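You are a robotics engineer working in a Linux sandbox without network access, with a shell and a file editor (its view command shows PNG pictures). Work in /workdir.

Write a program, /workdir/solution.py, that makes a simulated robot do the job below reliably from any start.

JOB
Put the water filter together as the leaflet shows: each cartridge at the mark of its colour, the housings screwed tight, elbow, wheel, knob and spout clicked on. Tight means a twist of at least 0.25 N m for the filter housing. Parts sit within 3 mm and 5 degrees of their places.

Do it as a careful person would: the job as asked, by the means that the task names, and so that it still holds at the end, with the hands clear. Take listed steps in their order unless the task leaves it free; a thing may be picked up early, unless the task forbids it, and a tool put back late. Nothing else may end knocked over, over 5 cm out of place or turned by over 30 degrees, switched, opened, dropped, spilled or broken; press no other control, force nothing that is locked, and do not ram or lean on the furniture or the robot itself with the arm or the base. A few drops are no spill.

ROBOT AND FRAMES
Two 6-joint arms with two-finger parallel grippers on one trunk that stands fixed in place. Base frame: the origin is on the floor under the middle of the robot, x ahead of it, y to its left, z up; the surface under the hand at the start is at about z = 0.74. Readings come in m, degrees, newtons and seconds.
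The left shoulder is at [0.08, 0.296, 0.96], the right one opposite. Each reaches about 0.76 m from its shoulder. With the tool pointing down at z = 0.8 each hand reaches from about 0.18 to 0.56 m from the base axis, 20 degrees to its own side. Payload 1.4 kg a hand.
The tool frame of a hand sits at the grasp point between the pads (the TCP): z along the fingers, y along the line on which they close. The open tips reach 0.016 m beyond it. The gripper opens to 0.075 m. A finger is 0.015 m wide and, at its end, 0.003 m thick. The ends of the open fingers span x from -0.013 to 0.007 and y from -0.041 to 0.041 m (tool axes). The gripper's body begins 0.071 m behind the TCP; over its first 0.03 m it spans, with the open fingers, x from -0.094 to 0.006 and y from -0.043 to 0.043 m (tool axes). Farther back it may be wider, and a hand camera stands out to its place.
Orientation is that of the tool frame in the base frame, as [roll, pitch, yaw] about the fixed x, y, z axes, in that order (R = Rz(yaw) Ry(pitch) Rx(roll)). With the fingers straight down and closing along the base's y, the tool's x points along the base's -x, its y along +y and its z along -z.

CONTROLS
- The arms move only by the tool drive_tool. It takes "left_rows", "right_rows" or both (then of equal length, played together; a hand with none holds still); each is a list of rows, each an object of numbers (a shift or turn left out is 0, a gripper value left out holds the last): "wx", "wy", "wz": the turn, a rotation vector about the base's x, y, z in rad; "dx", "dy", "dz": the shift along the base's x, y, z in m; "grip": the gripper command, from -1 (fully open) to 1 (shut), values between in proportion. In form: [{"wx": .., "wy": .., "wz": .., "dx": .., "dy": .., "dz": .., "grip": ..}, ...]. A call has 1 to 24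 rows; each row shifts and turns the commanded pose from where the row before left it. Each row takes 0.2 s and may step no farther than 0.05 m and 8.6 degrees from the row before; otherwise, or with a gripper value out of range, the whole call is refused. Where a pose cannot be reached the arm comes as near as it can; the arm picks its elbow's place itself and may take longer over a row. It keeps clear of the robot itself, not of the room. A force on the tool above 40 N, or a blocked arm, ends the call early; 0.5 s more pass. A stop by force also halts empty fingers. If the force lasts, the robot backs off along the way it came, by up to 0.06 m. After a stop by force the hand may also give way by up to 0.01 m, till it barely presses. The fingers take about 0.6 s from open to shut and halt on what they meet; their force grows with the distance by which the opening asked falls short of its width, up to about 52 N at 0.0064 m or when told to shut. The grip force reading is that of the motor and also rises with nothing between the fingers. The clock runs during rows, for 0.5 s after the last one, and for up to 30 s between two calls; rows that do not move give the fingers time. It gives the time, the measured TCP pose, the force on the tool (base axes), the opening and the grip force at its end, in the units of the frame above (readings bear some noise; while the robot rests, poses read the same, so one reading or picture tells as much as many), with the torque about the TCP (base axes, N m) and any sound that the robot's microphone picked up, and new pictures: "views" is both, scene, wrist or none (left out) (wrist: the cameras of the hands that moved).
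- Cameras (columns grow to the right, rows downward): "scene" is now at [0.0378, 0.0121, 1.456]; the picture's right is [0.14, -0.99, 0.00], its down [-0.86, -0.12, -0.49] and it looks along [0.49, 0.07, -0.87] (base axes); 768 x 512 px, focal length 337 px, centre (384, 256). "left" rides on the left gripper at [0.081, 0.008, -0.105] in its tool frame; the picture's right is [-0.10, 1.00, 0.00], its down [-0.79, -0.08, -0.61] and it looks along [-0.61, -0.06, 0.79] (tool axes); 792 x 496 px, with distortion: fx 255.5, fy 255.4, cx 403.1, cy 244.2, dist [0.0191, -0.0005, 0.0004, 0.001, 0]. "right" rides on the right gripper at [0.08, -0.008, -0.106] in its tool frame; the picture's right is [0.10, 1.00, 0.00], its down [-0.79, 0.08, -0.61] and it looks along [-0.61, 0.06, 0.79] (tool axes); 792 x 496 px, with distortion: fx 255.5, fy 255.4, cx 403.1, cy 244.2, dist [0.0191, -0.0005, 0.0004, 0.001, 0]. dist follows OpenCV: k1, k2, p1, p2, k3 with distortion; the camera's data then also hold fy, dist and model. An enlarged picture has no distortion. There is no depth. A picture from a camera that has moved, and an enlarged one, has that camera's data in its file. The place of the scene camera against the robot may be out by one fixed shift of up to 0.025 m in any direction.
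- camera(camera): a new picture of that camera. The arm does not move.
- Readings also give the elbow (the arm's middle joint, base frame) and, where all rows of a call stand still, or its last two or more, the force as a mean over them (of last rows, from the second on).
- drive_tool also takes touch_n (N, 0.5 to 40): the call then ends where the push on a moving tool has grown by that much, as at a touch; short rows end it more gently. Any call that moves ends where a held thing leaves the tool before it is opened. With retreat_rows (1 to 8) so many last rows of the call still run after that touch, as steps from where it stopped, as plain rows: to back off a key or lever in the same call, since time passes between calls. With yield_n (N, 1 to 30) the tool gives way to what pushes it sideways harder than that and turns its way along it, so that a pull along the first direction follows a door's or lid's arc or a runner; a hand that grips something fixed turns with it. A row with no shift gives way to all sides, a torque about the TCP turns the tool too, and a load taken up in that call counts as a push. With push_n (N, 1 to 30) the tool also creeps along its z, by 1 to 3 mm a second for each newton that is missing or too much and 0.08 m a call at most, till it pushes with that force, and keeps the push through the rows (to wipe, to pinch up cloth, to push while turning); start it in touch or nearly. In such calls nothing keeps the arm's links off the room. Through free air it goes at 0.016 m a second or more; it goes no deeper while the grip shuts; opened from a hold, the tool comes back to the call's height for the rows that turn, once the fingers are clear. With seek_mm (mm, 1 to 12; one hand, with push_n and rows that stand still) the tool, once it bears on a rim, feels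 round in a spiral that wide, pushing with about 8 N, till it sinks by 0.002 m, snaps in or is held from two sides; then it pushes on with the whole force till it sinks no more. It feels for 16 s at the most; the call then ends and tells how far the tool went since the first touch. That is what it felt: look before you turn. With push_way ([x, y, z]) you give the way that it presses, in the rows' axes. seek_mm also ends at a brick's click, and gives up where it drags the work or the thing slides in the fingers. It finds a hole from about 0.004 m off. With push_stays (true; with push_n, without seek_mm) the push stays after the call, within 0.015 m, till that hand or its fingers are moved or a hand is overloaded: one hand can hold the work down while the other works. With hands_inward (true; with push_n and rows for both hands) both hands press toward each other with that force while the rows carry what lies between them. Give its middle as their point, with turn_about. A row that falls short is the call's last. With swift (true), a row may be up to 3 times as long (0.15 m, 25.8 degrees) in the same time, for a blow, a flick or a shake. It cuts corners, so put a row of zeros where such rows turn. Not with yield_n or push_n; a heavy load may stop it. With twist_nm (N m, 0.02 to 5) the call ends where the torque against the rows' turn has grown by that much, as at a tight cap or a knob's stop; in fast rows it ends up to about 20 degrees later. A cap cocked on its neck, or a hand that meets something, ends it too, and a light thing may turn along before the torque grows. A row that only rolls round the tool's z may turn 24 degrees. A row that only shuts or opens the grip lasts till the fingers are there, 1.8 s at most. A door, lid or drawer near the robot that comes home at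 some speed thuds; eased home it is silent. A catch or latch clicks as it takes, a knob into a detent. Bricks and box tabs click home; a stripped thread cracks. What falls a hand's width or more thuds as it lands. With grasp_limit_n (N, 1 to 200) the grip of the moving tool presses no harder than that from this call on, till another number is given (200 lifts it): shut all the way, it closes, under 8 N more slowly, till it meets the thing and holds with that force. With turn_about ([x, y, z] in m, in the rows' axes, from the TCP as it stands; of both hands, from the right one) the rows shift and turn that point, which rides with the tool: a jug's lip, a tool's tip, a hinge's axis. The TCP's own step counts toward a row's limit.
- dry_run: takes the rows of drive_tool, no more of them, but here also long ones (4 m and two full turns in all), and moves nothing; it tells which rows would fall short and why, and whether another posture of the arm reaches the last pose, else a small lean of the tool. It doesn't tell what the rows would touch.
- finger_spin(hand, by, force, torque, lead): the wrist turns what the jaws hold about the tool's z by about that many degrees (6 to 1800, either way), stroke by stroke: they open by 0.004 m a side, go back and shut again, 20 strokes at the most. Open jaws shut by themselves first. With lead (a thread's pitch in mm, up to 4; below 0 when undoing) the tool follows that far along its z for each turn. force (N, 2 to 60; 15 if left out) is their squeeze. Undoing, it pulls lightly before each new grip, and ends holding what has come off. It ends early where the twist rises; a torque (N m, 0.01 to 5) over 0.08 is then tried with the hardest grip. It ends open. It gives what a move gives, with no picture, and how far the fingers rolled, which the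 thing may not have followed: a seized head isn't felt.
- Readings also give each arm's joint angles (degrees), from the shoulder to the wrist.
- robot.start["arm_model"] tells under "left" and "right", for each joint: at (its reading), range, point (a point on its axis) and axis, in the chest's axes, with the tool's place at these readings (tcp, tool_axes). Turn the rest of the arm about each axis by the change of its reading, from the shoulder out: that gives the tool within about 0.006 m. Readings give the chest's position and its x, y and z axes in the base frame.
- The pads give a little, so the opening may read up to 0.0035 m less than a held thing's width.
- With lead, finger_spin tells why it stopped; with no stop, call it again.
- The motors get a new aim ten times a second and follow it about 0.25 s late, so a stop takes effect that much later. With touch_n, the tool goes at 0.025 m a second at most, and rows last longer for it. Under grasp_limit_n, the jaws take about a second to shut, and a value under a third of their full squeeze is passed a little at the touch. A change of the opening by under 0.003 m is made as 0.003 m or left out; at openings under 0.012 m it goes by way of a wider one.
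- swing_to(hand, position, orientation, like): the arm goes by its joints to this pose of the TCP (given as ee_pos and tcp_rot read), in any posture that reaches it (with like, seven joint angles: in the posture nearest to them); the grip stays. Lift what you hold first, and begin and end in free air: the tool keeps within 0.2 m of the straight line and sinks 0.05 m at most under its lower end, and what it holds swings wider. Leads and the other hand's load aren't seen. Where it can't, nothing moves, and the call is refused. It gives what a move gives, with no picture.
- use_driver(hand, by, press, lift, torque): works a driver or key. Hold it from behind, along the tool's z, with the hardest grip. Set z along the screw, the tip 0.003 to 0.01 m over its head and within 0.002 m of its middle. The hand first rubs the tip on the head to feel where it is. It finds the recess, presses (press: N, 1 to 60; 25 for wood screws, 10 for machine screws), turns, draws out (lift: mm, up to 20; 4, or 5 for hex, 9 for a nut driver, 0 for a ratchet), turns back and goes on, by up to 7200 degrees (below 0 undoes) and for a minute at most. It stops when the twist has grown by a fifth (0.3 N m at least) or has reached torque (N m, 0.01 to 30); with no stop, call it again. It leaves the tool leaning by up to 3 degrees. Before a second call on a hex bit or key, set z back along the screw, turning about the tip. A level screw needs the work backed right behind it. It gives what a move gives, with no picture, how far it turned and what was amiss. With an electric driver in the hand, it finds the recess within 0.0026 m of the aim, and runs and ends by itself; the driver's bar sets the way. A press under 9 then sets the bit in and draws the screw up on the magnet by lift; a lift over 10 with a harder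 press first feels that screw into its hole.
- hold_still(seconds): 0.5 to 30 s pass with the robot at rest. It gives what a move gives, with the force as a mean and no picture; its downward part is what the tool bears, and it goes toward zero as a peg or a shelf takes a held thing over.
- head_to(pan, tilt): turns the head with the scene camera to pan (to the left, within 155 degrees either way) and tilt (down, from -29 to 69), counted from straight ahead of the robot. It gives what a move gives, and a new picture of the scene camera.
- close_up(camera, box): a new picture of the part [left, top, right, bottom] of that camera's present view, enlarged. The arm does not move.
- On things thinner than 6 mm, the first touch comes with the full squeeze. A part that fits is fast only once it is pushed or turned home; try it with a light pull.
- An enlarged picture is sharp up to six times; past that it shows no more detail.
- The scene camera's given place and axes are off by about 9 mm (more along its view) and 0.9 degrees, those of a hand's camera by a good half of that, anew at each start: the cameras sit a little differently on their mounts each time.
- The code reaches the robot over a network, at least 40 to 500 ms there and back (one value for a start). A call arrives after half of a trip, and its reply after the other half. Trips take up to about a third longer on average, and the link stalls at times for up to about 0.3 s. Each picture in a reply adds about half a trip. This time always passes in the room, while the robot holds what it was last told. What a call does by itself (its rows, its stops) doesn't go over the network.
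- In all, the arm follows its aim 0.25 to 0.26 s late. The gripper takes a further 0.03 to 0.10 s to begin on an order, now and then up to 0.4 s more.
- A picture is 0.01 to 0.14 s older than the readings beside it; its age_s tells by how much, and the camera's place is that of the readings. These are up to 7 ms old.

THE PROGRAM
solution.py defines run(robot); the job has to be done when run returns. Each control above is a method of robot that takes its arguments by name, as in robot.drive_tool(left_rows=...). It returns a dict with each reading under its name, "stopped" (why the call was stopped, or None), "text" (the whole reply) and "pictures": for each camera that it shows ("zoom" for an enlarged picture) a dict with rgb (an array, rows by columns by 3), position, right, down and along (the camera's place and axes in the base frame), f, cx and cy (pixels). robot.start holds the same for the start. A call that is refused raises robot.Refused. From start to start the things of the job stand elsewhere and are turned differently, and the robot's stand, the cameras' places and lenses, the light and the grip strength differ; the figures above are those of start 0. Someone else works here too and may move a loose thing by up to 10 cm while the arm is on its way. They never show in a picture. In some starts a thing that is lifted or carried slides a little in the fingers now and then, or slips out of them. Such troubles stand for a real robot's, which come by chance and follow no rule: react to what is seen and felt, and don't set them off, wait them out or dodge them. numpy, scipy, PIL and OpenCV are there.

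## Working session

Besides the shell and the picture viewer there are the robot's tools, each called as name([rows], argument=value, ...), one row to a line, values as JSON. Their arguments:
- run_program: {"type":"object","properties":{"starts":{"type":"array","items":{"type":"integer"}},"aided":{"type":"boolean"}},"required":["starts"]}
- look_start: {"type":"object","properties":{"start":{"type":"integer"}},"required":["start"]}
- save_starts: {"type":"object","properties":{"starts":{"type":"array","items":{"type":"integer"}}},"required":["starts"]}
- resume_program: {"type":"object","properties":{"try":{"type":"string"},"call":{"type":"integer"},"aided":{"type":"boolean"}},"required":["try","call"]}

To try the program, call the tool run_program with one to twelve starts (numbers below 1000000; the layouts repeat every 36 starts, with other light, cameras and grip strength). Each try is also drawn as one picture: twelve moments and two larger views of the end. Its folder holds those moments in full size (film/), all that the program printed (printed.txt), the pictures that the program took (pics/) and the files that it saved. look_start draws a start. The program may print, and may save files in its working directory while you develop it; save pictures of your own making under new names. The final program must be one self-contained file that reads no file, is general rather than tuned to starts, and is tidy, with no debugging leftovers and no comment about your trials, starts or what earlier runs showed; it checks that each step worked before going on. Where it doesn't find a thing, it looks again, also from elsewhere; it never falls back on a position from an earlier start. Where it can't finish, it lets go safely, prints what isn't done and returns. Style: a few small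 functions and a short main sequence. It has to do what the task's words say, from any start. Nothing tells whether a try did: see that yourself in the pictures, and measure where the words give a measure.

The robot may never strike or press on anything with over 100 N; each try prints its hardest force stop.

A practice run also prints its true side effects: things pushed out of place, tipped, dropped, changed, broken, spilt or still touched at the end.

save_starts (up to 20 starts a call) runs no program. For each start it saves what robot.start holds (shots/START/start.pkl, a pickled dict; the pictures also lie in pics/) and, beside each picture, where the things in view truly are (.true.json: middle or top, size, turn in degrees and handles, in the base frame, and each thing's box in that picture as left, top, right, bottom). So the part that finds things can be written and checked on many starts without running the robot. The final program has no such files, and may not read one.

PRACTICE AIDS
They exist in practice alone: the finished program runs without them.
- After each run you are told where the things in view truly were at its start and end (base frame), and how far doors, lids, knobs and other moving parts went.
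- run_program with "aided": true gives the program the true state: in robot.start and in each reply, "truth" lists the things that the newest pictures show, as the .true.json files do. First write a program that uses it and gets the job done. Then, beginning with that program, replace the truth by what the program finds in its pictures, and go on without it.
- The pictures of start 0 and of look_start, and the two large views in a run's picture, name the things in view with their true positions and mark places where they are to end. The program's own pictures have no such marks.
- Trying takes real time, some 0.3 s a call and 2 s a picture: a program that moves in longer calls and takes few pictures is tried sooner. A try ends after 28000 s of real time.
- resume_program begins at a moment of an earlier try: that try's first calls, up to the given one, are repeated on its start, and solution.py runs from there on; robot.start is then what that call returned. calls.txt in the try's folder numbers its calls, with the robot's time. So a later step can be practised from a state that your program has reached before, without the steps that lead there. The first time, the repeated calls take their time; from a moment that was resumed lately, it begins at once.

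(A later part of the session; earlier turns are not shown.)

run_program(starts=[1,2,4,6])

```text
start 1: the program ran to its end; ended at 1212 s after 1106 calls; force stops 2, the hardest at 42 N; side effects: wf housing1 on the floor; wf wheel is still touched; picture: runs/026_start1/film.png
truly, at the start (base frame, m): filter base middle [0.595, 0.123, 0.769], turned 99.0 degrees; sealing ring middle [0.423, 0.206, 0.756], turned -94.0 degrees; sediment cartridge middle [0.403, 0.329, 0.785], turned 64.0 degrees; sealing ring middle [0.417, 0.117, 0.756], turned -94.0 degrees; carbon cartridge middle [0.606, 0.408, 0.785], turned -69.0 degrees; sealing ring middle [0.411, 0.027, 0.756], turned -94.0 degrees; mineral cartridge middle [0.36, 0.534, 0.785], turned 111.0 degrees; filter housing middle [0.419, -0.092, 0.768], turned -11.0 degrees; filter housing middle [0.314, -0.239, 0.768], turned 95.0 degrees; filter housing middle [0.465, -0.212, 0.768], turned 91.0 degrees; inlet elbow middle [0.358, 0.401, 0.749], turned 28.0 degrees; month wheel middle [0.319, 0.3, 0.746], turned -91.0 degrees; flow knob middle [0.319, 0.057, 0.751], turned 145.0 degrees; swan neck spout middle [0.586, -0.246, 0.829], turned 9.0 degrees; seal rest middle [0.417, 0.117, 0.747], turned -94.0 degrees; spout block middle [0.58, -0.204, 0.757], turned -81.0 degrees
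truly, at the end (base frame, m): filter base middle [0.595, 0.123, 0.769], turned 99.0 degrees; sealing ring middle [0.584, 0.191, 0.777], turned -92.0 degrees; sediment cartridge middle [0.611, 0.024, 0.82], turned 42.0 degrees; sealing ring middle [0.596, 0.107, 0.777], turned -109.0 degrees; carbon cartridge middle [0.598, 0.108, 0.82], turned -110.0 degrees; sealing ring middle [0.61, 0.025, 0.777], turned -110.0 degrees; mineral cartridge middle [0.583, 0.192, 0.82], turned 60.0 degrees; filter housing middle [0.611, 0.024, 0.839], turned 167.0 degrees; filter housing middle [0.327, -0.379, 0.029], turned -39.0 degrees; filter housing middle [0.465, -0.229, 0.768], turned 175.0 degrees; inlet elbow middle [0.596, -0.056, 0.792], turned 102.0 degrees; month wheel middle [0.121, -0.577, 0.987], turned 135.0 degrees; flow knob middle [0.319, 0.057, 0.751], turned 145.0 degrees; swan neck spout middle [0.586, -0.246, 0.829], turned 9.0 degrees
setback at 337 the housing is nowhere to be seen
setback at 373 the housing is nowhere to be seen
setback at 407 the housing is nowhere to be seen
step 6 failed
setback at 418 the right arm was stopped: stopped in row 3 (right hand): the force on the tool passed its limit at 41 N (the readings are from after the stop); the commanded pose is now the measured one
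setback at 465 the right arm was stopped: stopped in row 3 (right hand): the force on the tool passed its limit at 42 N (the readings are from after the stop); the commanded pose is now the measured one
setback at 515 the fingers missed the housing
step 7 failed
setback at 520 the housing is not where it was
setback at 743 the base is not where it was
setback at 782 the elbow does not sit right
setback at 821 the elbow does not sit right
step 9 failed
setback at 875 the right arm was stopped: stopped in row 3 (right hand): the arm was blocked; the commanded pose is now the measured one
setback at 984 the wheel does not go on
setback at 1101 the wheel does not go on
step 10 failed

start 2: the program ran to its end; ended at 1665 s after 1144 calls; force stops 0; side effects: none; picture: runs/026_start2/film.png
truly, at the start (base frame, m): filter base middle [0.534, 0.142, 0.769], turned -84.0 degrees; sealing ring middle [0.381, 0.18, 0.756], turned -88.0 degrees; sediment cartridge middle [0.497, 0.437, 0.785], turned -1.0 degrees; sealing ring middle [0.383, 0.09, 0.756], turned -88.0 degrees; carbon cartridge middle [0.616, 0.415, 0.785], turned -62.0 degrees; sealing ring middle [0.386, 0.001, 0.756], turned -88.0 degrees; mineral cartridge middle [0.445, 0.558, 0.785], turned 61.0 degrees; filter housing middle [0.485, -0.13, 0.768], turned 165.0 degrees; filter housing middle [0.325, -0.348, 0.768], turned 163.0 degrees; filter housing middle [0.548, -0.315, 0.768], turned 140.0 degrees; inlet elbow middle [0.359, 0.351, 0.749], turned 9.0 degrees; month wheel middle [0.401, 0.27, 0.746], turned 48.0 degrees; flow knob middle [0.317, 0.035, 0.751], turned -40.0 degrees; swan neck spout middle [0.656, -0.209, 0.829], turned 21.0 degrees; seal rest middle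 [0.383, 0.09, 0.747], turned -88.0 degrees; spout block middle [0.641, -0.169, 0.757], turned -69.0 degrees
truly, at the end (base frame, m): filter base middle [0.534, 0.142, 0.769], turned -84.0 degrees; sealing ring middle [0.525, 0.242, 0.777], turned -84.0 degrees; sediment cartridge middle [0.525, 0.242, 0.82], turned -27.0 degrees; sealing ring middle [0.533, 0.157, 0.777], turned -95.0 degrees; carbon cartridge middle [0.533, 0.157, 0.82], turned -90.0 degrees; sealing ring middle [0.542, 0.072, 0.777], turned -114.0 degrees; mineral cartridge middle [0.541, 0.073, 0.82], turned 4.0 degrees; filter housing middle [0.524, 0.242, 0.839], turned 105.0 degrees; filter housing middle [0.541, 0.072, 0.839], turned -146.0 degrees; filter housing middle [0.533, 0.157, 0.839], turned 147.0 degrees; inlet elbow middle [0.545, 0.321, 0.792], turned -85.0 degrees; month wheel middle [0.49, 0.309, 0.782], turned 68.0 degrees; flow knob middle [0.522, -0.02, 0.786], turned -65.0 degrees; swan neck spout middle [0.542, -0.014, 0.86], turned -90.0 degrees
setback at 396 the housing is not where it was
setback at 572 the housing is not where it was

start 4: the program ran to its end; ended at 1431 s after 809 calls; force stops 0; side effects: none; picture: runs/026_start4/film.png
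truly, at the start (base frame, m): filter base middle [0.487, 0.159, 0.769], turned -93.0 degrees; sealing ring middle [0.243, 0.209, 0.756], turned -92.0 degrees; sediment cartridge middle [0.465, 0.428, 0.785], turned -130.0 degrees; sealing ring middle [0.24, 0.119, 0.756], turned -92.0 degrees; carbon cartridge middle [0.364, 0.493, 0.785], turned 157.0 degrees; sealing ring middle [0.237, 0.029, 0.756], turned -92.0 degrees; mineral cartridge middle [0.366, 0.569, 0.785], turned -3.0 degrees; filter housing middle [0.368, -0.03, 0.8], turned -95.0 degrees; filter housing middle [0.271, -0.291, 0.768], turned -176.0 degrees; filter housing middle [0.275, -0.171, 0.768], turned 149.0 degrees; inlet elbow middle [0.349, 0.272, 0.749], turned -138.0 degrees; month wheel middle [0.324, 0.372, 0.746], turned -90.0 degrees; flow knob middle [0.293, -0.066, 0.751], turned -48.0 degrees; swan neck spout middle [0.548, -0.218, 0.829], turned 36.0 degrees; seal rest middle [0.24, 0.119, 0.747], turned -92.0 degrees; spout block middle [0.523, -0.184, 0.757], turned -54.0 degrees
truly, at the end (base frame, m): filter base middle [0.487, 0.159, 0.769], turned -93.0 degrees; sealing ring middle [0.493, 0.258, 0.777], turned 11.0 degrees; sediment cartridge middle [0.493, 0.259, 0.82], turned -148.0 degrees; sealing ring middle [0.487, 0.174, 0.777], turned 10.0 degrees; carbon cartridge middle [0.488, 0.174, 0.82], turned 109.0 degrees; sealing ring middle [0.483, 0.089, 0.777], turned 39.0 degrees; mineral cartridge middle [0.483, 0.089, 0.82], turned -96.0 degrees; filter housing middle [0.493, 0.259, 0.839], turned -62.0 degrees; filter housing middle [0.271, -0.291, 0.768], turned -176.0 degrees; filter housing middle [0.275, -0.171, 0.768], turned 149.0 degrees; inlet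 elbow middle [0.526, 0.334, 0.792], turned -93.0 degrees; month wheel middle [0.469, 0.33, 0.782], turned -47.0 degrees; flow knob middle [0.45, 0.001, 0.786], turned -22.0 degrees; swan neck spout middle [0.47, 0.002, 0.86], turned -97.0 degrees
setback at 478 the housing is out of reach
setback at 502 the housing is out of reach
setback at 515 the housing is out of reach
step 7 failed
setback at 517 the housing is out of reach
setback at 530 the housing is out of reach
setback at 543 the housing is out of reach
step 8 failed
setback at 771 the spout is not where it was

start 6: the program ran to its end; ended at 1497 s after 1454 calls; force stops 0; side effects: wf spout is still touched; picture: runs/026_start6/film.png
truly, at the start (base frame, m): filter base middle [0.567, 0.006, 0.769], turned 85.0 degrees; sealing ring middle [0.377, 0.051, 0.756], turned -85.0 degrees; sediment cartridge middle [0.733, 0.173, 0.785], turned -127.0 degrees; sealing ring middle [0.385, -0.039, 0.756], turned -85.0 degrees; carbon cartridge middle [0.684, 0.353, 0.785], turned 49.0 degrees; sealing ring middle [0.393, -0.129, 0.756], turned -85.0 degrees; mineral cartridge middle [0.462, 0.311, 0.785], turned -146.0 degrees; filter housing middle [0.647, -0.254, 0.8], turned -94.0 degrees; filter housing middle [0.363, -0.488, 0.768], turned -62.0 degrees; filter housing middle [0.469, -0.555, 0.768], turned 104.0 degrees; inlet elbow middle [0.59, 0.298, 0.749], turned 162.0 degrees; month wheel middle [0.406, 0.141, 0.746], turned 159.0 degrees; flow knob middle [0.361, -0.267, 0.751], turned -81.0 degrees; swan neck spout middle [0.63, -0.386, 0.829], turned 6.0 degrees; seal rest middle [0.385, -0.039, 0.747], turned -85.0 degrees; spout block middle [0.626, -0.344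, 0.757], turned -84.0 degrees
truly, at the end (base frame, m): filter base middle [0.565, 0.006, 0.769], turned 84.0 degrees; sealing ring middle [0.572, 0.076, 0.777], turned -36.0 degrees; sediment cartridge middle [0.733, 0.173, 0.785], turned -127.0 degrees; mineral cartridge middle [0.572, 0.076, 0.82], turned -166.0 degrees; filter housing middle [0.564, -0.008, 0.839], turned -78.0 degrees; filter housing middle [0.363, -0.488, 0.768], turned -62.0 degrees; filter housing middle [0.558, -0.073, 0.844], turned -90.0 degrees; flow knob middle [0.609, 0.163, 0.786], turned -42.0 degrees; swan neck spout middle [0.591, 0.166, 0.861], turned 84.0 degrees; seal rest middle [0.385, -0.041, 0.747], turned -85.0 degrees; water filter leaflet middle [0.808, -0.124, 0.873], turned -87.0 degrees
setback at 172 the white cartridge is nowhere to be seen
setback at 214 the white cartridge is out of reach
setback at 250 the white cartridge is out of reach
step 3 failed
setback at 386 the left arm was stopped: stopped in row 8 (left hand): the arm was blocked; the commanded pose is now the measured one
setback at 498 the black cartridge does not sit right
setback at 591 the housing is nowhere to be seen
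setback at 627 the housing is nowhere to be seen
setback at 661 the housing is nowhere to be seen
step 6 failed
setback at 843 the housing is not where it was
setback at 894 the housing is nowhere to be seen
setback at 942 the housing is nowhere to be seen
step 8 failed
setback at 1004 the left arm was stopped: stopped in row 2 (left hand): the arm was blocked; the commanded pose is now the measured one
setback at 1079 the left arm was stopped: stopped in row 2 (left hand): the arm was blocked; the commanded pose is now the measured one
setback at 1135 the wheel is not where it was
setback at 1374 the right arm was stopped: stopped in row 2 (right hand): the arm was blocked; the commanded pose is now the measured one
setback at 1414 the right arm was stopped: stopped in row 2 (right hand): the arm was blocked; the commanded pose is now the measured one
setback at 1452 the right arm was stopped: stopped in row 7 (right hand): the arm was blocked; the commanded pose is now the measured one
step 12 failed
^^^^^^^^^^
  File "solution.py", line 1810, in run
    park(arm)
    ~~~~^^^^^
  File "solution.py", line 1129, in park
    travel(arm, pose(tool_axes(1.4 * side), (0.12, 0.58 * side, 1.0)), *extra)
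    ~~~~~~^^^^^^^^^^^^^^^^^^^^^^^^^^^^^^^^^^^^^^^^^^^^^^^^^^^^^^^^^^^^^^^^^^^^
  File "solution.py", line 1123, in travel
    arm.follow(route(arm, goal, obstacles(arm) + list(extra)), 0.8)
               ~~~~~^^^^^^^^^^^^^^^^^^^^^^^^^^^^^^^^^^^^^^^^^
  File "solution.py", line 1117, in route
    raise Setback(f"no free way for the {arm.name} arm")
<run_path>.Setback: no free way for the right arm
```

```bash
cd /workdir && cat tmp/lg.sh; W=190 tmp/lg.sh 026_start1 | grep -v "  fit" | grep -v "down " | head -150
```

```text
#!/bin/bash
grep -v "fit \(find\|sight\)" /workdir/runs/$1/log.txt | cut -c1-${W:-200}
[56 37s] marks [[0.43, 0.14, -0.15], [-0.83, 0.12, -0.09], [-0.25, -0.41, -0.47]]
[96 113s] checkpoint 0 call 96
[96 113s] === STEP 0 ring
[96 113s] take ring left h-15 l41 [ 0.  27.4  2. ]
[107 130s] gripped ring 2.4 err [1.45 0.47 0.14]
[110 134s] bring True h-22 l40 [0.62 0.02 0.79]
[118 141s] lined up off [-0.37 -0.59  0.82] tilt [-0.1   0.21 -0.14] F [-1.1  0.5 -0.2] M [ 0.01  0.   -0.03] w 2.4
[122 145s] inspected off [1.18 1.58 0.97] tilt [-0.62  0.53  0.  ] F [ 0.  -0.3 -0.9] M [ 0.   -0.01 -0.06] w 13.3
[122 145s] checkpoint 1 call 122
[122 145s] === STEP 1 ring
[122 145s] take ring left h-15 l41 [ 0.  27.4  2. ]
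[129 156s] gripped ring 2.4 err [-0.74 -0.51 -0.42]
[132 160s] bring True h-21 l40 [0.6 0.1 0.8]
[141 167s] lined up off [ 0.2  -0.57 -1.59] tilt [-0.07  0.15  0.05] F [ 0.6 -0.2 -0.2] M [ 0.01  0.   -0.01] w 2.4
[145 171s] inspected off [0.15 1.8  0.99] tilt [-0.47  0.46  0.  ] F [-0.7  1.1 -1.9] M [ 0.   -0.06 -0.03] w 13.3
[145 171s] checkpoint 2 call 145
[145 171s] === STEP 2 ring
[145 171s] take ring left h-15 l41 [ 0.  27.4  2. ]
[153 182s] gripped ring 2.4 err [-1.97  0.44  0.46]
[156 186s] bring True h-6 l40 [0.59 0.18 0.8 ]
[163 192s] lined up off [0.14 0.31 0.07] tilt [0.03 0.04 0.02] F [-1.7  0.3  0.5] M [ 0.   -0.02 -0.04] w 2.4
[167 196s] inspected off [ 0.47  0.93 10.27] tilt [16.62 -0.97 -0.12] F [ 0.8 -0.1 -1.5] M [-0.03 -0.01 -0.04] w 13.3
[175 207s] pushed [0.86 0.12 2.78] [-0.3  0.4  1.8]
[180 211s] inspected off [ 0.4  -0.24  1.41] tilt [-0.03  0.78  0.  ] F [ 0.4 -0.4 -2. ] M [ 0.02 -0.03  0.  ] w 51.3
[180 211s] checkpoint 3 call 180
[180 211s] === STEP 3 white cartridge
[180 211s] take white cartridge left h-0 l45 [ 0.  0. 68.]
[189 225s] gripped white cartridge 36.0 err [ 0.48 -0.2   0.84]
[192 229s] bring True h-21 l45 [0.62 0.02 0.77]
[200 238s] lined up off [-0.15  0.11 26.23] tilt [ 0.14  0.08 -0.08] F [ 1.  -0.1  0.3] M [ 0.03  0.02 -0.01] w 36.0
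[214 251s] press 14 off [ 3.68  1.54 -4.2 ] tilt [ 0.31 -0.38  0.24] F [-6.   3.2 12.5] M [-0.15 -0.05  0.01] w 36.0
[215 253s] relaxed off [0.63 0.04 1.13] tilt [-0.11  0.07  0.1 ] F [ 0.2 -0.5  0.6] M [-0.01 -0.07  0.03] w 36.0
[219 257s] measured off [0.61 0.11 0.42] tilt [-0.36 -0.03 -0.04] F [ 2.6 -1.6  0.7] M [ 0.02  0.09 -0.07] w 44.2
[219 257s] checkpoint 4 call 219
[219 257s] === STEP 4 black cartridge
[219 257s] take black cartridge left h15 l60 [ 0.  0. 68.]
[228 270s] gripped black cartridge 36.7 err [-1.23  0.15  0.65]
[231 274s] bring True h-22 l60 [0.6  0.1  0.78]
[240 282s] lined up off [ 0.24  0.67 27.81] tilt [ 0.11 -0.18  0.02] F [-0.3  0.3  0.1] M [-0.01  0.    0.  ] w 36.7
[260 299s] lined up off [ 0.17 -0.54 29.16] tilt [-0.05  0.1  -0.05] F [0.  0.6 1. ] M [0.04 0.05 0.02] w 36.4
[280 316s] lined up off [ 0.04  0.39 29.31] tilt [-0.31  0.13 -0.11] F [ 0.7 -0.4 -0.4] M [ 0.01  0.06 -0.03] w 36.4
[294 329s] press 14 off [-3.56  4.5  -4.45] tilt [ 0.72  0.26 -0.57] F [-3.5  6.2 11.2] M [ 0.39  0.37 -0.02] w 36.4
[295 331s] relaxed off [ 0.54 -0.68 -1.15] tilt [-0.08  0.07  0.21] F [-1.5  0.4  1.3] M [0.14 0.13 0.04] w 36.0
[299 335s] measured off [ 0.59  1.33 -0.88] tilt [-0.43  0.26  0.01] F [ 0.3 -0.2 -1.4] M [-0.03 -0.03  0.01] w 44.2
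[299 335s] checkpoint 5 call 299
[299 335s] === STEP 5 green cartridge
[299 335s] take green cartridge left h45 l44 [ 0.  0. 68.]
[306 348s] gripped green cartridge 36.7 err [ 0.17  0.22 -0.73]
[309 352s] bring True h-6 l45 [0.59 0.18 0.78]
[318 361s] lined up off [ 0.2   0.53 26.54] tilt [ 0.09  0.06 -0.05] F [-2.  -0.3 -0.7] M [-0.02 -0.03  0.01] w 36.7
[332 374s] press 14 off [ 1.03  2.22 -4.59] tilt [ 0.7  -0.03  0.32] F [-1.   0.6 12.6] M [-0.07  0.35 -0.03] w 36.7
[333 376s] relaxed off [ 0.76  0.85 -0.62] tilt [ 0.35 -0.12  0.13] F [ 3.  -0.2  0.5] M [0.02 0.1  0.02] w 36.7
[337 380s] measured off [ 0.72  1.22 -0.87] tilt [ 0.12 -0.11 -0.01] F [ 4.1 -0.8 -0.6] M [-0.01  0.04 -0.01] w 43.5
[337 380s] checkpoint 6 call 337
[337 380s] === STEP 6 housing
[337 380s] SETBACK the housing is nowhere to be seen ['persist']
[373 401s] SETBACK the housing is nowhere to be seen ['persist']
[407 416s] SETBACK the housing is nowhere to be seen ['persist']
[409 416s] checkpoint 7 call 409
[409 416s] === STEP 7 housing
[409 416s] take housing right h91 l-31 [ 0.  0. 76.]
[418 436s]   !! drive_tool stopped in row 3 (right hand): the force on the tool passed its limit at 41 N (the readings are from after the stop); the commanded pose is now the measured one {}
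[418 436s] SETBACK the right arm was stopped: stopped in row 3 (right hand): the force on the tool passed its limit at 41 N (the readings are from after the stop); the commanded pose is now 
[456 461s] take housing right h91 l-32 [ 0.  0. 76.]
[465 480s]   !! drive_tool stopped in row 3 (right hand): the force on the tool passed its limit at 42 N (the readings are from after the stop); the commanded pose is now the measured one {}
[465 480s] SETBACK the right arm was stopped: stopped in row 3 (right hand): the force on the tool passed its limit at 42 N (the readings are from after the stop); the commanded pose is now 
[503 504s] take housing right h90 l-31 [ 0.  0. 76.]
[514 526s] gripped housing 0.0 err [ 26.79  -5.38 -28.3 ]
[515 527s] SETBACK the fingers missed the housing ['persist', 'screw', 'stand', 'fetch', 'pick', 'take', 'shut']
[517 527s] checkpoint 8 call 517
[517 527s] === STEP 8 housing
[517 527s] take housing right h94 l-30 [ 0.  0. 76.]
[520 530s] SETBACK the housing is not where it was ['persist', 'screw', 'stand', 'fetch', 'pick', 'take', 'approach', 'look']
[523 532s]   !! drive_tool None {'heard': 'thud, thud'}
[542 548s] find housing no fit
[544 550s] find housing no fit
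[546 552s] find housing no fit
[546 552s] take housing right h2 l-30 [ 0.  0. 76.]
[554 565s] gripped housing 54.1 err [0.92 0.2  1.1 ]
[557 569s] bring True h24 l60 [0.62 0.02 0.79]
[571 583s] lined up off [ 0.06  0.09 82.36] tilt [ 0.18 -0.02  0.01] F [ 0.8  0.4 -1.4] M [ 0.   -0.01  0.  ] w 54.1
[580 592s] lined up off [-0.24  0.05  9.29] tilt [ 0.01 -0.01  0.07] F [ 1.   0.6 -0.1] M [-0.01  0.01  0.03] w 54.1
[588 601s] stroke left h9 l50 -66.66666666666666
[599 624s] measured off [-0.01 -0.1  12.84] tilt [-0.27  0.3  -0.02] F [ 0.6 -1.4 -0.1] M [0.02 0.   0.  ] w 52.7
[601 626s] gripped housing 36.0 err [-0.   -0.49  1.02]
[602 630s]    turned -67 torque 0.04 False [-0.28 -1.97 -2.86  0.4  -0.04 -0.  ] [-1.5  0.   2.9] [-0.11 -0.11  0.04]
[607 637s] gripped housing 35.4 err [-0.78 -2.27  0.38]
[608 640s]    turned -66 torque 0.10 False [-0.19 -4.13 -1.8  -0.19  0.07  0.  ] [-4.9  1.5  1.2] [-0.33  0.02  0.1 ]
[612 647s] gripped housing 36.0 err [ 0.69 -2.39  0.55]
[613 650s]    turned -66 torque 0.02 False [ 0.14 -2.55 -2.13 -0.18 -0.2   0.  ] [ 5.4 -2.5  3.9] [-0.13  0.31  0.03]
[618 655s] measured off [ 0.03 -0.   11.33] tilt [-0.2   0.04  0.  ] F [-2.1  1.6 -0.4] M [-0.02  0.01 -0.01] w 53.0
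[620 658s] gripped housing 36.0 err [ 0.48  0.39 -0.4 ]
[621 661s]    turned -66 torque 0.14 False [ 0.16  2.13 -1.9   0.48 -0.06 -0.  ] [ 2.1 -0.9  2.1] [0.02 0.06 0.15]
[625 667s] gripped housing 35.7 err [-1.44  0.59 -0.23]
[626 670s]    turned -66 torque 0.04 False [ 0.04 -0.43 -0.94 -0.1   0.21  0.  ] [-1.2  0.7  2.1] [-0.17  0.12  0.04]
[630 677s] gripped housing 36.0 err [-0.37  0.38  0.13]
[631 681s]    turned -66 torque 0.09 False [ 0.53  0.32 -1.81  0.28  0.12 -0.  ] [-3.7  1.1  1.3] [-0.15  0.11  0.07]
[636 686s] measured off [-0.17 -0.29  9.44] tilt [-0.05  0.07 -0.  ] F [-3.2  2.3  0.4] M [-0.01 -0.01  0.  ] w 53.0
[637 688s] gripped housing 36.0 err [-0.4  -0.19 -0.21]
[638 691s]    turned -65 torque 0.09 False [ 0.79  1.43 -0.91 -0.16  0.12  0.  ] [ 4.3 -1.8  3.9] [0.13 0.28 0.11]
[642 697s] gripped housing 36.4 err [ 0.39 -0.15  0.14]
[643 700s]    turned -65 torque 0.12 False [ 0.67  1.87 -2.7   0.57 -0.01 -0.  ] [-5.6  1.5  2.6] [0.02 0.07 0.08]
[647 707s] gripped housing 36.0 err [-0.1  -0.05 -0.44]
[648 710s]    turned -65 torque 0.02 False [ 0.75  1.44 -1.04  0.49  0.16 -0.  ] [ 5.6 -1.1  4.1] [0.22 0.07 0.05]
[653 716s] measured off [-0.06 -0.2   7.8 ] tilt [-0.04  0.06  0.  ] F [-3.1  2.2  0.1] M [ 0.   -0.01 -0.05] w 53.0
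[654 718s] gripped housing 36.0 err [-0.85  0.62 -0.35]
[655 720s]    turned -65 torque 0.03 False [-0.18  0.21 -1.62  0.13  0.17 -0.  ] [-1.7  1.4  2. ] [-0.14  0.06  0.03]
[659 727s] gripped housing 36.0 err [-0.59  0.25 -0.74]
[660 730s]    turned -66 torque 0.00 False [ 0.1   1.42 -1.25  0.36  0.15 -0.  ] [0.7 0.6 4.4] [-0.02 -0.11  0.01]
[664 736s] gripped housing 36.0 err [ 0.17  0.2  -0.35]
[665 739s]    turned -66 torque 0.04 False [-0.03  1.06 -2.01  0.47  0.14 -0.  ] [-2.5  1.3  1.8] [-0.08  0.02  0.03]
[670 744s] measured off [-0.05 -0.16  6.26] tilt [-0.13  0.06  0.  ] F [-1.3  1.1  0.4] M [ 0.    0.   -0.04] w 52.0
[671 746s] gripped housing 35.7 err [-1.22  0.34 -1.15]
[672 752s]    turned -65 torque -0.01 False [ 0.01  0.25 -0.25  0.2   0.13 -0.  ] [-0.7  0.3  2.7] [-0.11  0.09 -0.01]
[676 759s] gripped housing 35.7 err [-0.63 -0.17 -1.3 ]
[677 764s]    turned -65 torque 0.02 False [-0.4   0.58 -0.68  0.29  0.18 -0.  ] [ 0.  -0.3  2.8] [-0.12  0.26  0.02]
[681 771s] gripped housing 36.0 err [-1.08 -0.07 -0.69]
[682 777s]    turned -66 torque -0.01 False [-0.01  0.65 -1.12  0.2  -0.13 -0.  ] [-1.4  0.1  1.7] [-0.05  0.09 -0.02]
[687 783s] measured off [-0.06 -0.12  4.7 ] tilt [-0.13  0.09  0.  ] F [-3.8  2.9 -0.6] M [-0.01 -0.04 -0.03] w 52.0
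[688 785s] gripped housing 36.0 err [-0.4   0.28 -0.91]
[689 791s]    turned -66 torque 0.02 False [-0.52  0.97 -1.2   0.39  0.16 -0.  ] [-4.7  2.6  2.4] [-0.12 -0.01  0.  ]
[693 798s] gripped housing 35.7 err [-1.06  0.47 -0.22]
[694 802s]   !! drive_tool stopped in row 18 (left hand): the torque grew by the amount asked; the commanded pose is now the measured one {}
[694 802s]    turned -50 torque -0.02 True [ 1.08  0.57  0.52  0.16 -0.06 -0.  ] [ 0.8 -0.1  0.5] [ 0.04 -0.04 -0.02]
[695 804s]    step -52.4 -50.5 torque 0.24 [-1.2 -0.7  2.4] [ 0.05 -0.05  0.23]
[696 805s]    step -54.9 -52.3 torque 0.40 [-2.8  0.   1.7] [-0.01  0.    0.38]
[697 806s]    step -57.4 -53.9 torque 0.58 [-2.  -0.8  2.4] [ 0.12 -0.09  0.57]
[702 811s] measured off [-0.03 -0.18  3.52] tilt [-0.01  0.03  0.  ] F [-5.7  5.4 -1.2] M [-0.01 -0.05 -0.04] w 52.7
[704 815s] checkpoint 9 call 704
[704 815s] === STEP 9 elbow
[704 815s] take elbow left h-62 l-28 [ 7.25  0.   25.  ]
[713 829s] gripped elbow 32.300000000000004 err [ 1.36 -0.21 -0.12]
[716 833s] bring True h8 l61 [ 0.6  -0.06  0.77]
[725 845s] lined up off [-0.18 -0.4  16.07] tilt [ 0.14  0.19 -0.23] F [ 1.7 -0.9 -0.1] M [ 0.   -0.02 -0.01] w 32.3
[736 855s] press 10 off [-0.24  1.13 -3.58] tilt [ 0.3  -0.16 -0.1 ] F [-2.   1.1 11.4] M [ 0.1  -0.03  0.04] w 32.3
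[737 856s] press 14 off [-1.15  2.76 -5.24] tilt [ 0.52 -0.08 -0.47] F [-2.2  3.2 13.6] M [ 0.18 -0.13  0.09] w 32.3
[738 857s]   !! drive_tool None {'heard': 'snap'}
[738 857s] press 17 off [ 0.37  1.69 -6.51] tilt [ 0.61 -0.18 -0.29] F [-9.5  2.7 15.4] M [ 0.1  -0.4   0.12] w 32.3
[739 860s] relaxed off [ 0.93 -1.02  0.08] tilt [-0.2   0.06  0.42] F [-1.4  1.2  0.8] M [ 0.03 -0.18  0.12] w 32.3
[743 864s] SETBACK the base is not where it was ['persist', 'plug', 'measure', 'look_at_base']
[758 879s] find housing no fit
[760 880s] find housing no fit
[762 882s] find housing no fit
[762 882s] press grip right h9 l55
[771 898s] gripped elbow 32.300000000000004 err [-0.71 -0.35  0.28]
[776 903s] press 10 off [ 2.66  3.95 -3.96] tilt [1.04 0.58 2.39] F [-4.1 -3.2 12.6] M [0.02 0.06 0.38] w 32.3
[777 905s]   !! drive_tool None {'heard': 'pop'}
[777 905s] relaxed off [ 0.33  0.9  -0.12] tilt [0.25 0.17 1.58] F [-1.4  1.1 -0.2] M [ 0.02 -0.01  0.05] w 32.3
[778 906s]   !! drive_tool None {'heard': 'snap'}
[782 908s] measured off [ 3.61  1.47 -0.  ] tilt [0.04 0.18 2.56] F [ 2.   1.  -1.2] M [ 0.01 -0.07 -0.01] w 41.1
```

View /workdir/runs/026_start2/film.png

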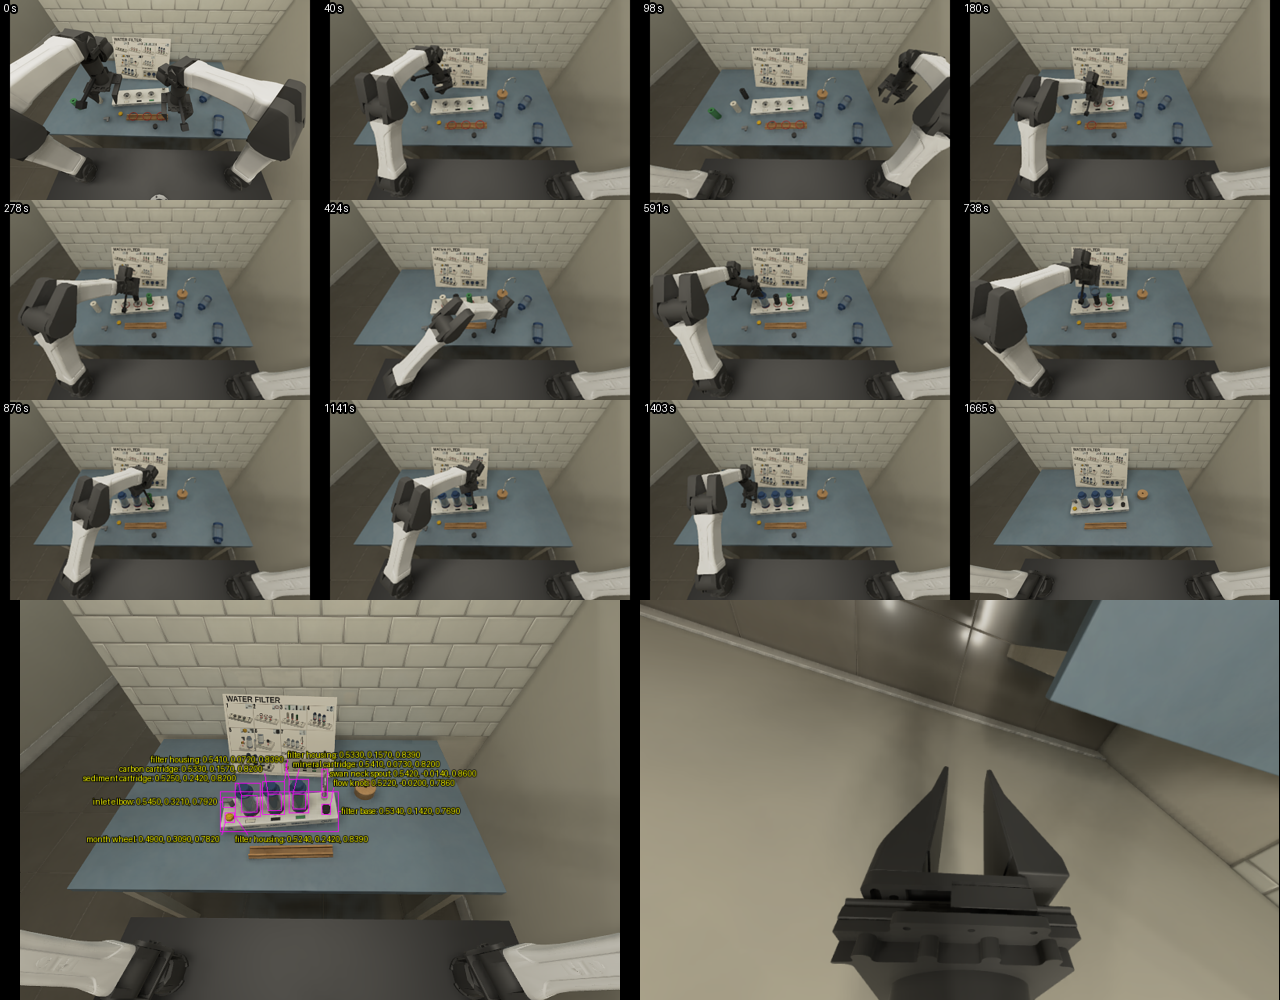

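```bash
cd /workdir && grep "fit find" runs/026_start1/log.txt | cut -c1-150 | head -30; W=190 tmp/lg.sh 026_start1 | sed -n '/STEP 7/,/STEP 8/p' | cut -c1-170; ls runs/026_start1 | head -20; ls runs/026_start1/pics | head -5
```

```text
[6 12s]   fit find base share 0.93 n 383 at [598.81 107.15 744.23] step [-5.04  3.48  6.23] [-0.61  0.3   2.6 ] sd [0.39 0.12 0.46]
[8 12s]   fit find leaflet share 0.80 n 98 at [744.53  32.7  740.09] step [ 0.74 -7.03  0.08] [-0.04  0.01  1.53] sd [1.49 0.68 1.49]
[9 12s]   fit find seal rest share 0.88 n 138 at [424.94 110.06 740.04] step [ 4.98 -1.96  0.04] [0.15 0.33 1.53] sd [0.6  0.27 1.15]
[10 12s]   fit find spout block share 0.85 n 131 at [ 584.02 -211.68  739.68] step [ 4.01 -5.66 -0.32] [-0.08 -0.04 -0.02] sd [1.13 0.6  1.24]
[11 12s]   fit find ring share 0.98 n 132 at [424.5  110.14 754.71] step [ 0.47 -1.87  0.71] [ 0.22 -0.92  0.  ] sd [0.75 0.25 1.34]
[12 12s]   fit find ring share 0.97 n 134 at [417.38  20.41 754.71] step [-0.65 -1.59  0.71] [ 0.05 -0.99  0.01] sd [0.72 0.14 1.34]
[13 12s]   fit find ring share 1.00 n 129 at [431.57 199.81 754.79] step [1.55 3.8  0.79] [ 0.45 -0.83 -0.  ] sd [0.83 0.43 1.35]
[18 12s]   fit find housing share 0.91 n 229 at [ 322.43 -303.94  769.2 ] step [-4.12  3.14  0.12] [-0.36 -0.02  4.41] sd [0.37 0.39 0.92]
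[23 12s]   fit find housing share 0.83 n 218 at [ 469.25 -278.07  768.89] step [9.29 5.18 0.05] [-0.13 -0.01 14.95] sd [0.64 0.37 1.02]
[28 12s]   fit find housing share 0.21 n 220 at [ 473.5  -118.75  768.78] step [-1.32  2.05 -0.05] [-0.03 -0.12 13.53] sd [0.9  0.37 1.42]
[33 12s]   fit find white cartridge share 0.56 n 100 at [413.46 323.21 739.98] step [ 1.07  0.99 -0.03] [ 0.27 -0.49 -0.02] sd [0.87 0.76 1.44]
[34 12s]   fit find black cartridge share 0.92 n 95 at [615.27 399.24 740.4 ] step [-0.5  -0.55  0.4 ] [-0.28  0.3   0.01] sd [1.19 0.86 1.39]
[35 12s]   fit find green cartridge share 0.82 n 96 at [370.31 526.81 740.86] step [0.52 7.19 0.86] [-0.49  0.26  0.  ] sd [1.01 1.11 1.38]
[36 12s]   fit find wheel share 0.95 n 59 at [328.32 294.79 740.14] step [0.31 2.78 0.14] [ 0.12 -0.14  0.  ] sd [0.65 0.62 1.45]
[39 12s]   fit find knob share 0.93 n 76 at [326.21  51.72 740.14] step [ 4.21 -0.29  0.14] [ 0.04 -0.    0.  ] sd [0.57 0.48 1.43]
[40 12s]   fit find spout share 0.82 n 142 at [ 585.4  -211.18  744.39] step [ 8.39 -0.24  0.55] [0.14 0.47 7.6 ] sd [1.18 0.55 1.34]
[41 12s]   fit find elbow share 0.85 n 71 at [366.   413.09 749.62] step [-2.76  1.11  0.09] [ 0.1  -0.03 -2.35] sd [0.69 0.82 1.45]
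[48 34s]   fit find housing share 0.19 n 204 at [478.66 -93.88 769.05] step [ 1.64 -8.72  0.21] [ -0.04  -0.14 -19.99] sd [0.88 0.39 1.44]
[55 37s]   fit find housing share 0.30 n 219 at [ 476.59 -107.9   768.28] step [-5.91 -0.51 -0.27] [ 0.03  0.15 -9.13] sd [0.92 0.25 1.43]
[359 393s]   fit find housing share 0.32 n 217 at [ 475.77 -105.68  768.24] step [-6.69 -4.03 -0.27] [ 0.05  0.18 -9.38] sd [0.91 0.31 1.43]
[366 397s]   fit find housing share 0.19 n 204 at [ 472.55 -115.87  768.49] step [-2.25  4.99 -0.19] [ 0.    0.01 13.47] sd [0.89 0.4  1.42]
[373 401s]   fit find housing share 0.39 n 210 at [ 474.86 -112.95  767.27] step [-6.79 10.71 -0.71] [0.11 0.69 1.67] sd [0.89 0.32 1.39]
[393 408s]   fit find housing share 0.31 n 218 at [ 475.52 -105.77  768.01] step [-0.9   8.13 -0.22] [0.05 0.46 5.38] sd [0.9  0.3  1.43]
[400 412s]   fit find housing share 0.24 n 203 at [ 473.28 -115.14  768.81] step [-1.73  5.01 -0.07] [-0.05 -0.16 14.19] sd [0.91 0.45 1.43]
[407 416s]   fit find housing share 0.31 n 210 at [ 476.58 -107.96  768.32] step [-5.92 -0.54 -0.26] [ 0.04  0.11 -9.15] sd [0.92 0.26 1.44]
[442 453s]   fit find housing share 0.29 n 217 at [ 476.61 -106.04  768.13] step [-5.88 -4.61 -0.29] [ 0.07  0.27 -9.16] sd [0.91 0.3  1.43]
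[449 457s]   fit find housing share 0.23 n 200 at [478.21 -97.89 768.83] step [-16.55 -22.3   -0.25] [ 0.   -0.37 -7.35] sd [0.93 0.45 1.43]
[456 461s]   fit find housing share 0.31 n 218 at [ 477.24 -108.09  768.08] step [-5.33 -1.16 -0.29] [ 0.07  0.31 -8.67] sd [0.92 0.25 1.43]
[489 497s]   fit find housing share 0.33 n 217 at [ 477.72 -106.51  768.09] step [-4.79  0.79 -0.27] [ 0.06  0.32 -9.03] sd [0.89 0.31 1.42]
[496 500s]   fit find housing share 0.20 n 204 at [ 475.42 -116.91  768.75] step [0.5  3.53 0.02] [-0.   -0.03 13.89] sd [0.9  0.4  1.43]
[409 416s] === STEP 7 housing
[409 416s] take housing right h91 l-31 [ 0.  0. 76.]
[413 429s]   fit look housing share 0.70 n 237 at [ 468.41 -277.99  769.74] step [-1.91  0.26  0.08] [-0.55 -0.01  0.  ] sd [0.14 0.1  0.3 ]
[415 431s]   fit look housing share 0.77 n 224 at [ 469.6  -279.9   769.56] step [ 1.48 -1.91 -0.37] [-0.19 -0.   -0.28] sd [0.17 0.09 0.26]
[418 436s]   !! drive_tool stopped in row 3 (right hand): the force on the tool passed its limit at 41 N (the readings are from after the stop); the commanded pose is now
[418 436s] SETBACK the right arm was stopped: stopped in row 3 (right hand): the force on the tool passed its limit at 41 N (the readings are from after the stop); the co
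[426 450s]   fit recover base share 0.98 n 226 at [602.54 114.84 740.23] step [-0.01  0.    0.07] [-0. -0. -0.] sd [0.39 0.16 0.47]
[427 450s]   fit recover leaflet share 0.95 n 119 at [740.02  33.77 745.46] step [-0.5   0.14  0.64] [-0.06  0.02 -0.06] sd [0.91 0.45 0.83]
[428 450s]   fit recover seal rest share 1.00 n 138 at [425.68 110.57 739.81] step [ 0.15  0.03 -0.1 ] [0.06 0.2  0.03] sd [0.56 0.23 1.08]
[429 450s]   fit recover spout block share 0.90 n 125 at [ 584.81 -212.09  738.84] step [ 0.26 -0.07 -0.22] [-0.03 -0.04  0.  ] sd [0.91 0.38 1.16]
[430 450s]   fit recover housing share 0.91 n 230 at [ 322.45 -303.92  769.44] step [ 0.06 -0.01  0.03] [0.   0.   0.01] sd [0.36 0.37 0.91]
[431 450s]   fit recover housing share 0.92 n 217 at [ 470.53 -278.46  769.17] step [ 0.82  1.45 -0.07] [0.31 0.   0.1 ] sd [0.55 0.33 0.89]
[432 450s]   fit recover wheel share 0.93 n 59 at [328.51 294.76 740.29] step [0.04 0.04 0.05] [ 0.03 -0.03  0.  ] sd [0.57 0.6  1.4 ]
[433 450s]   fit recover knob share 0.93 n 76 at [326.32  51.64 740.31] step [ 0.04 -0.    0.07] [-0.01 -0.   -0.  ] sd [0.56 0.18 1.41]
[434 450s]   fit recover spout share 0.77 n 151 at [ 585.44 -211.26  744.41] step [ 0.12  0.   -0.01] [ 0.01 -0.01  0.04] sd [1.08 0.51 1.22]
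[435 450s]   fit recover elbow share 0.89 n 71 at [366.13 412.89 749.98] step [ 0.02 -0.    0.13] [ 0.   -0.01  0.03] sd [0.65 0.78 1.39]
[456 461s] take housing right h91 l-32 [ 0.  0. 76.]
[460 472s]   fit look housing share 0.72 n 238 at [ 468.48 -277.72  769.87] step [-2.26  0.73  0.4 ] [-0.29  0.    0.21] sd [0.13 0.1  0.28]
[462 475s]   fit look housing share 0.81 n 226 at [ 469.3  -279.49  769.35] step [ 0.88 -1.77 -0.63] [-0.11  0.   -0.06] sd [0.16 0.1  0.27]
[465 480s]   !! drive_tool stopped in row 3 (right hand): the force on the tool passed its limit at 42 N (the readings are from after the stop); the commanded pose is now
[465 480s] SETBACK the right arm was stopped: stopped in row 3 (right hand): the force on the tool passed its limit at 42 N (the readings are from after the stop); the co
[473 493s]   fit recover base share 0.97 n 228 at [602.58 114.87 740.29] step [0.05 0.04 0.06] [-0.01  0.01 -0.  ] sd [0.39 0.16 0.47]
[474 493s]   fit recover leaflet share 0.95 n 119 at [739.81  33.82 745.8 ] step [-0.25  0.1   0.38] [-0.1  -0.01 -0.09] sd [0.9  0.44 0.81]
[475 493s]   fit recover seal rest share 1.00 n 131 at [425.7  110.54 739.83] step [ 0.04 -0.04  0.02] [0.05 0.14 0.02] sd [0.58 0.3  1.13]
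[476 493s]   fit recover spout block share 0.96 n 125 at [ 585.07 -212.18  738.66] step [ 0.25 -0.08 -0.18] [-0.03 -0.04  0.  ] sd [0.91 0.38 1.17]
[477 493s]   fit recover housing share 0.90 n 229 at [ 322.48 -303.87  769.52] step [0.02 0.05 0.08] [-0.01 -0.    0.  ] sd [0.36 0.37 0.91]
[478 493s]   fit recover housing share 0.93 n 214 at [ 470.66 -278.52  769.04] step [1.53 0.97 0.03] [ 0.34  0.   -0.17] sd [0.56 0.34 0.91]
[479 493s]   fit recover wheel share 0.93 n 61 at [328.52 294.74 740.35] step [ 0.01 -0.02  0.06] [ 0.03 -0.03 -0.  ] sd [0.57 0.6  1.4 ]
[480 493s]   fit recover knob share 0.93 n 76 at [326.33  51.67 740.35] step [0.01 0.03 0.04] [-0. -0. -0.] sd [0.56 0.18 1.41]
[481 493s]   fit recover spout share 0.83 n 151 at [ 585.54 -211.21  744.38] step [ 0.07  0.01 -0.04] [ 0.02  0.   -0.02] sd [1.1  0.52 1.23]
[482 493s]   fit recover elbow share 0.86 n 71 at [366.09 412.86 750.11] step [-0.03 -0.02  0.12] [ 0.01 -0.01  0.  ] sd [0.66 0.79 1.39]
[503 504s] take housing right h90 l-31 [ 0.  0. 76.]
[507 516s]   fit look housing share 0.83 n 238 at [ 468.44 -279.48  770.63] step [-2.34 -0.96  1.22] [-0.35  0.01  0.12] sd [0.1  0.11 0.29]
[509 518s]   fit look housing share 0.92 n 224 at [ 468.75 -279.53  771.03] step [ 0.37 -0.05  0.29] [-0.11 -0.   -0.06] sd [0.09 0.09 0.22]
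[514 526s] gripped housing 0.0 err [ 26.79  -5.38 -28.3 ]
[515 527s] SETBACK the fingers missed the housing ['persist', 'screw', 'stand', 'fetch', 'pick', 'take', 'shut']
[517 527s] checkpoint 8 call 517
[517 527s] === STEP 8 housing
calls.txt
cell.pkl
ck00.pkl
ck01.pkl
ck02.pkl
ck03.pkl
ck04.pkl
ck05.pkl
ck06.pkl
ck07.pkl
ck08.pkl
ck09.pkl
ck10.pkl
f0100_look_ring.jpg
f0102_look_ring.jpg
f0112_look_at_base_base.jpg
f0113_look_in_hand_ring.jpg
f0115_look_at_base_base.jpg
f0116_look_in_hand_ring.jpg
f0121_look_at_base_base.jpg
000_left.json
000_left.png
000_right.json
000_right.png
000_scene.json
```

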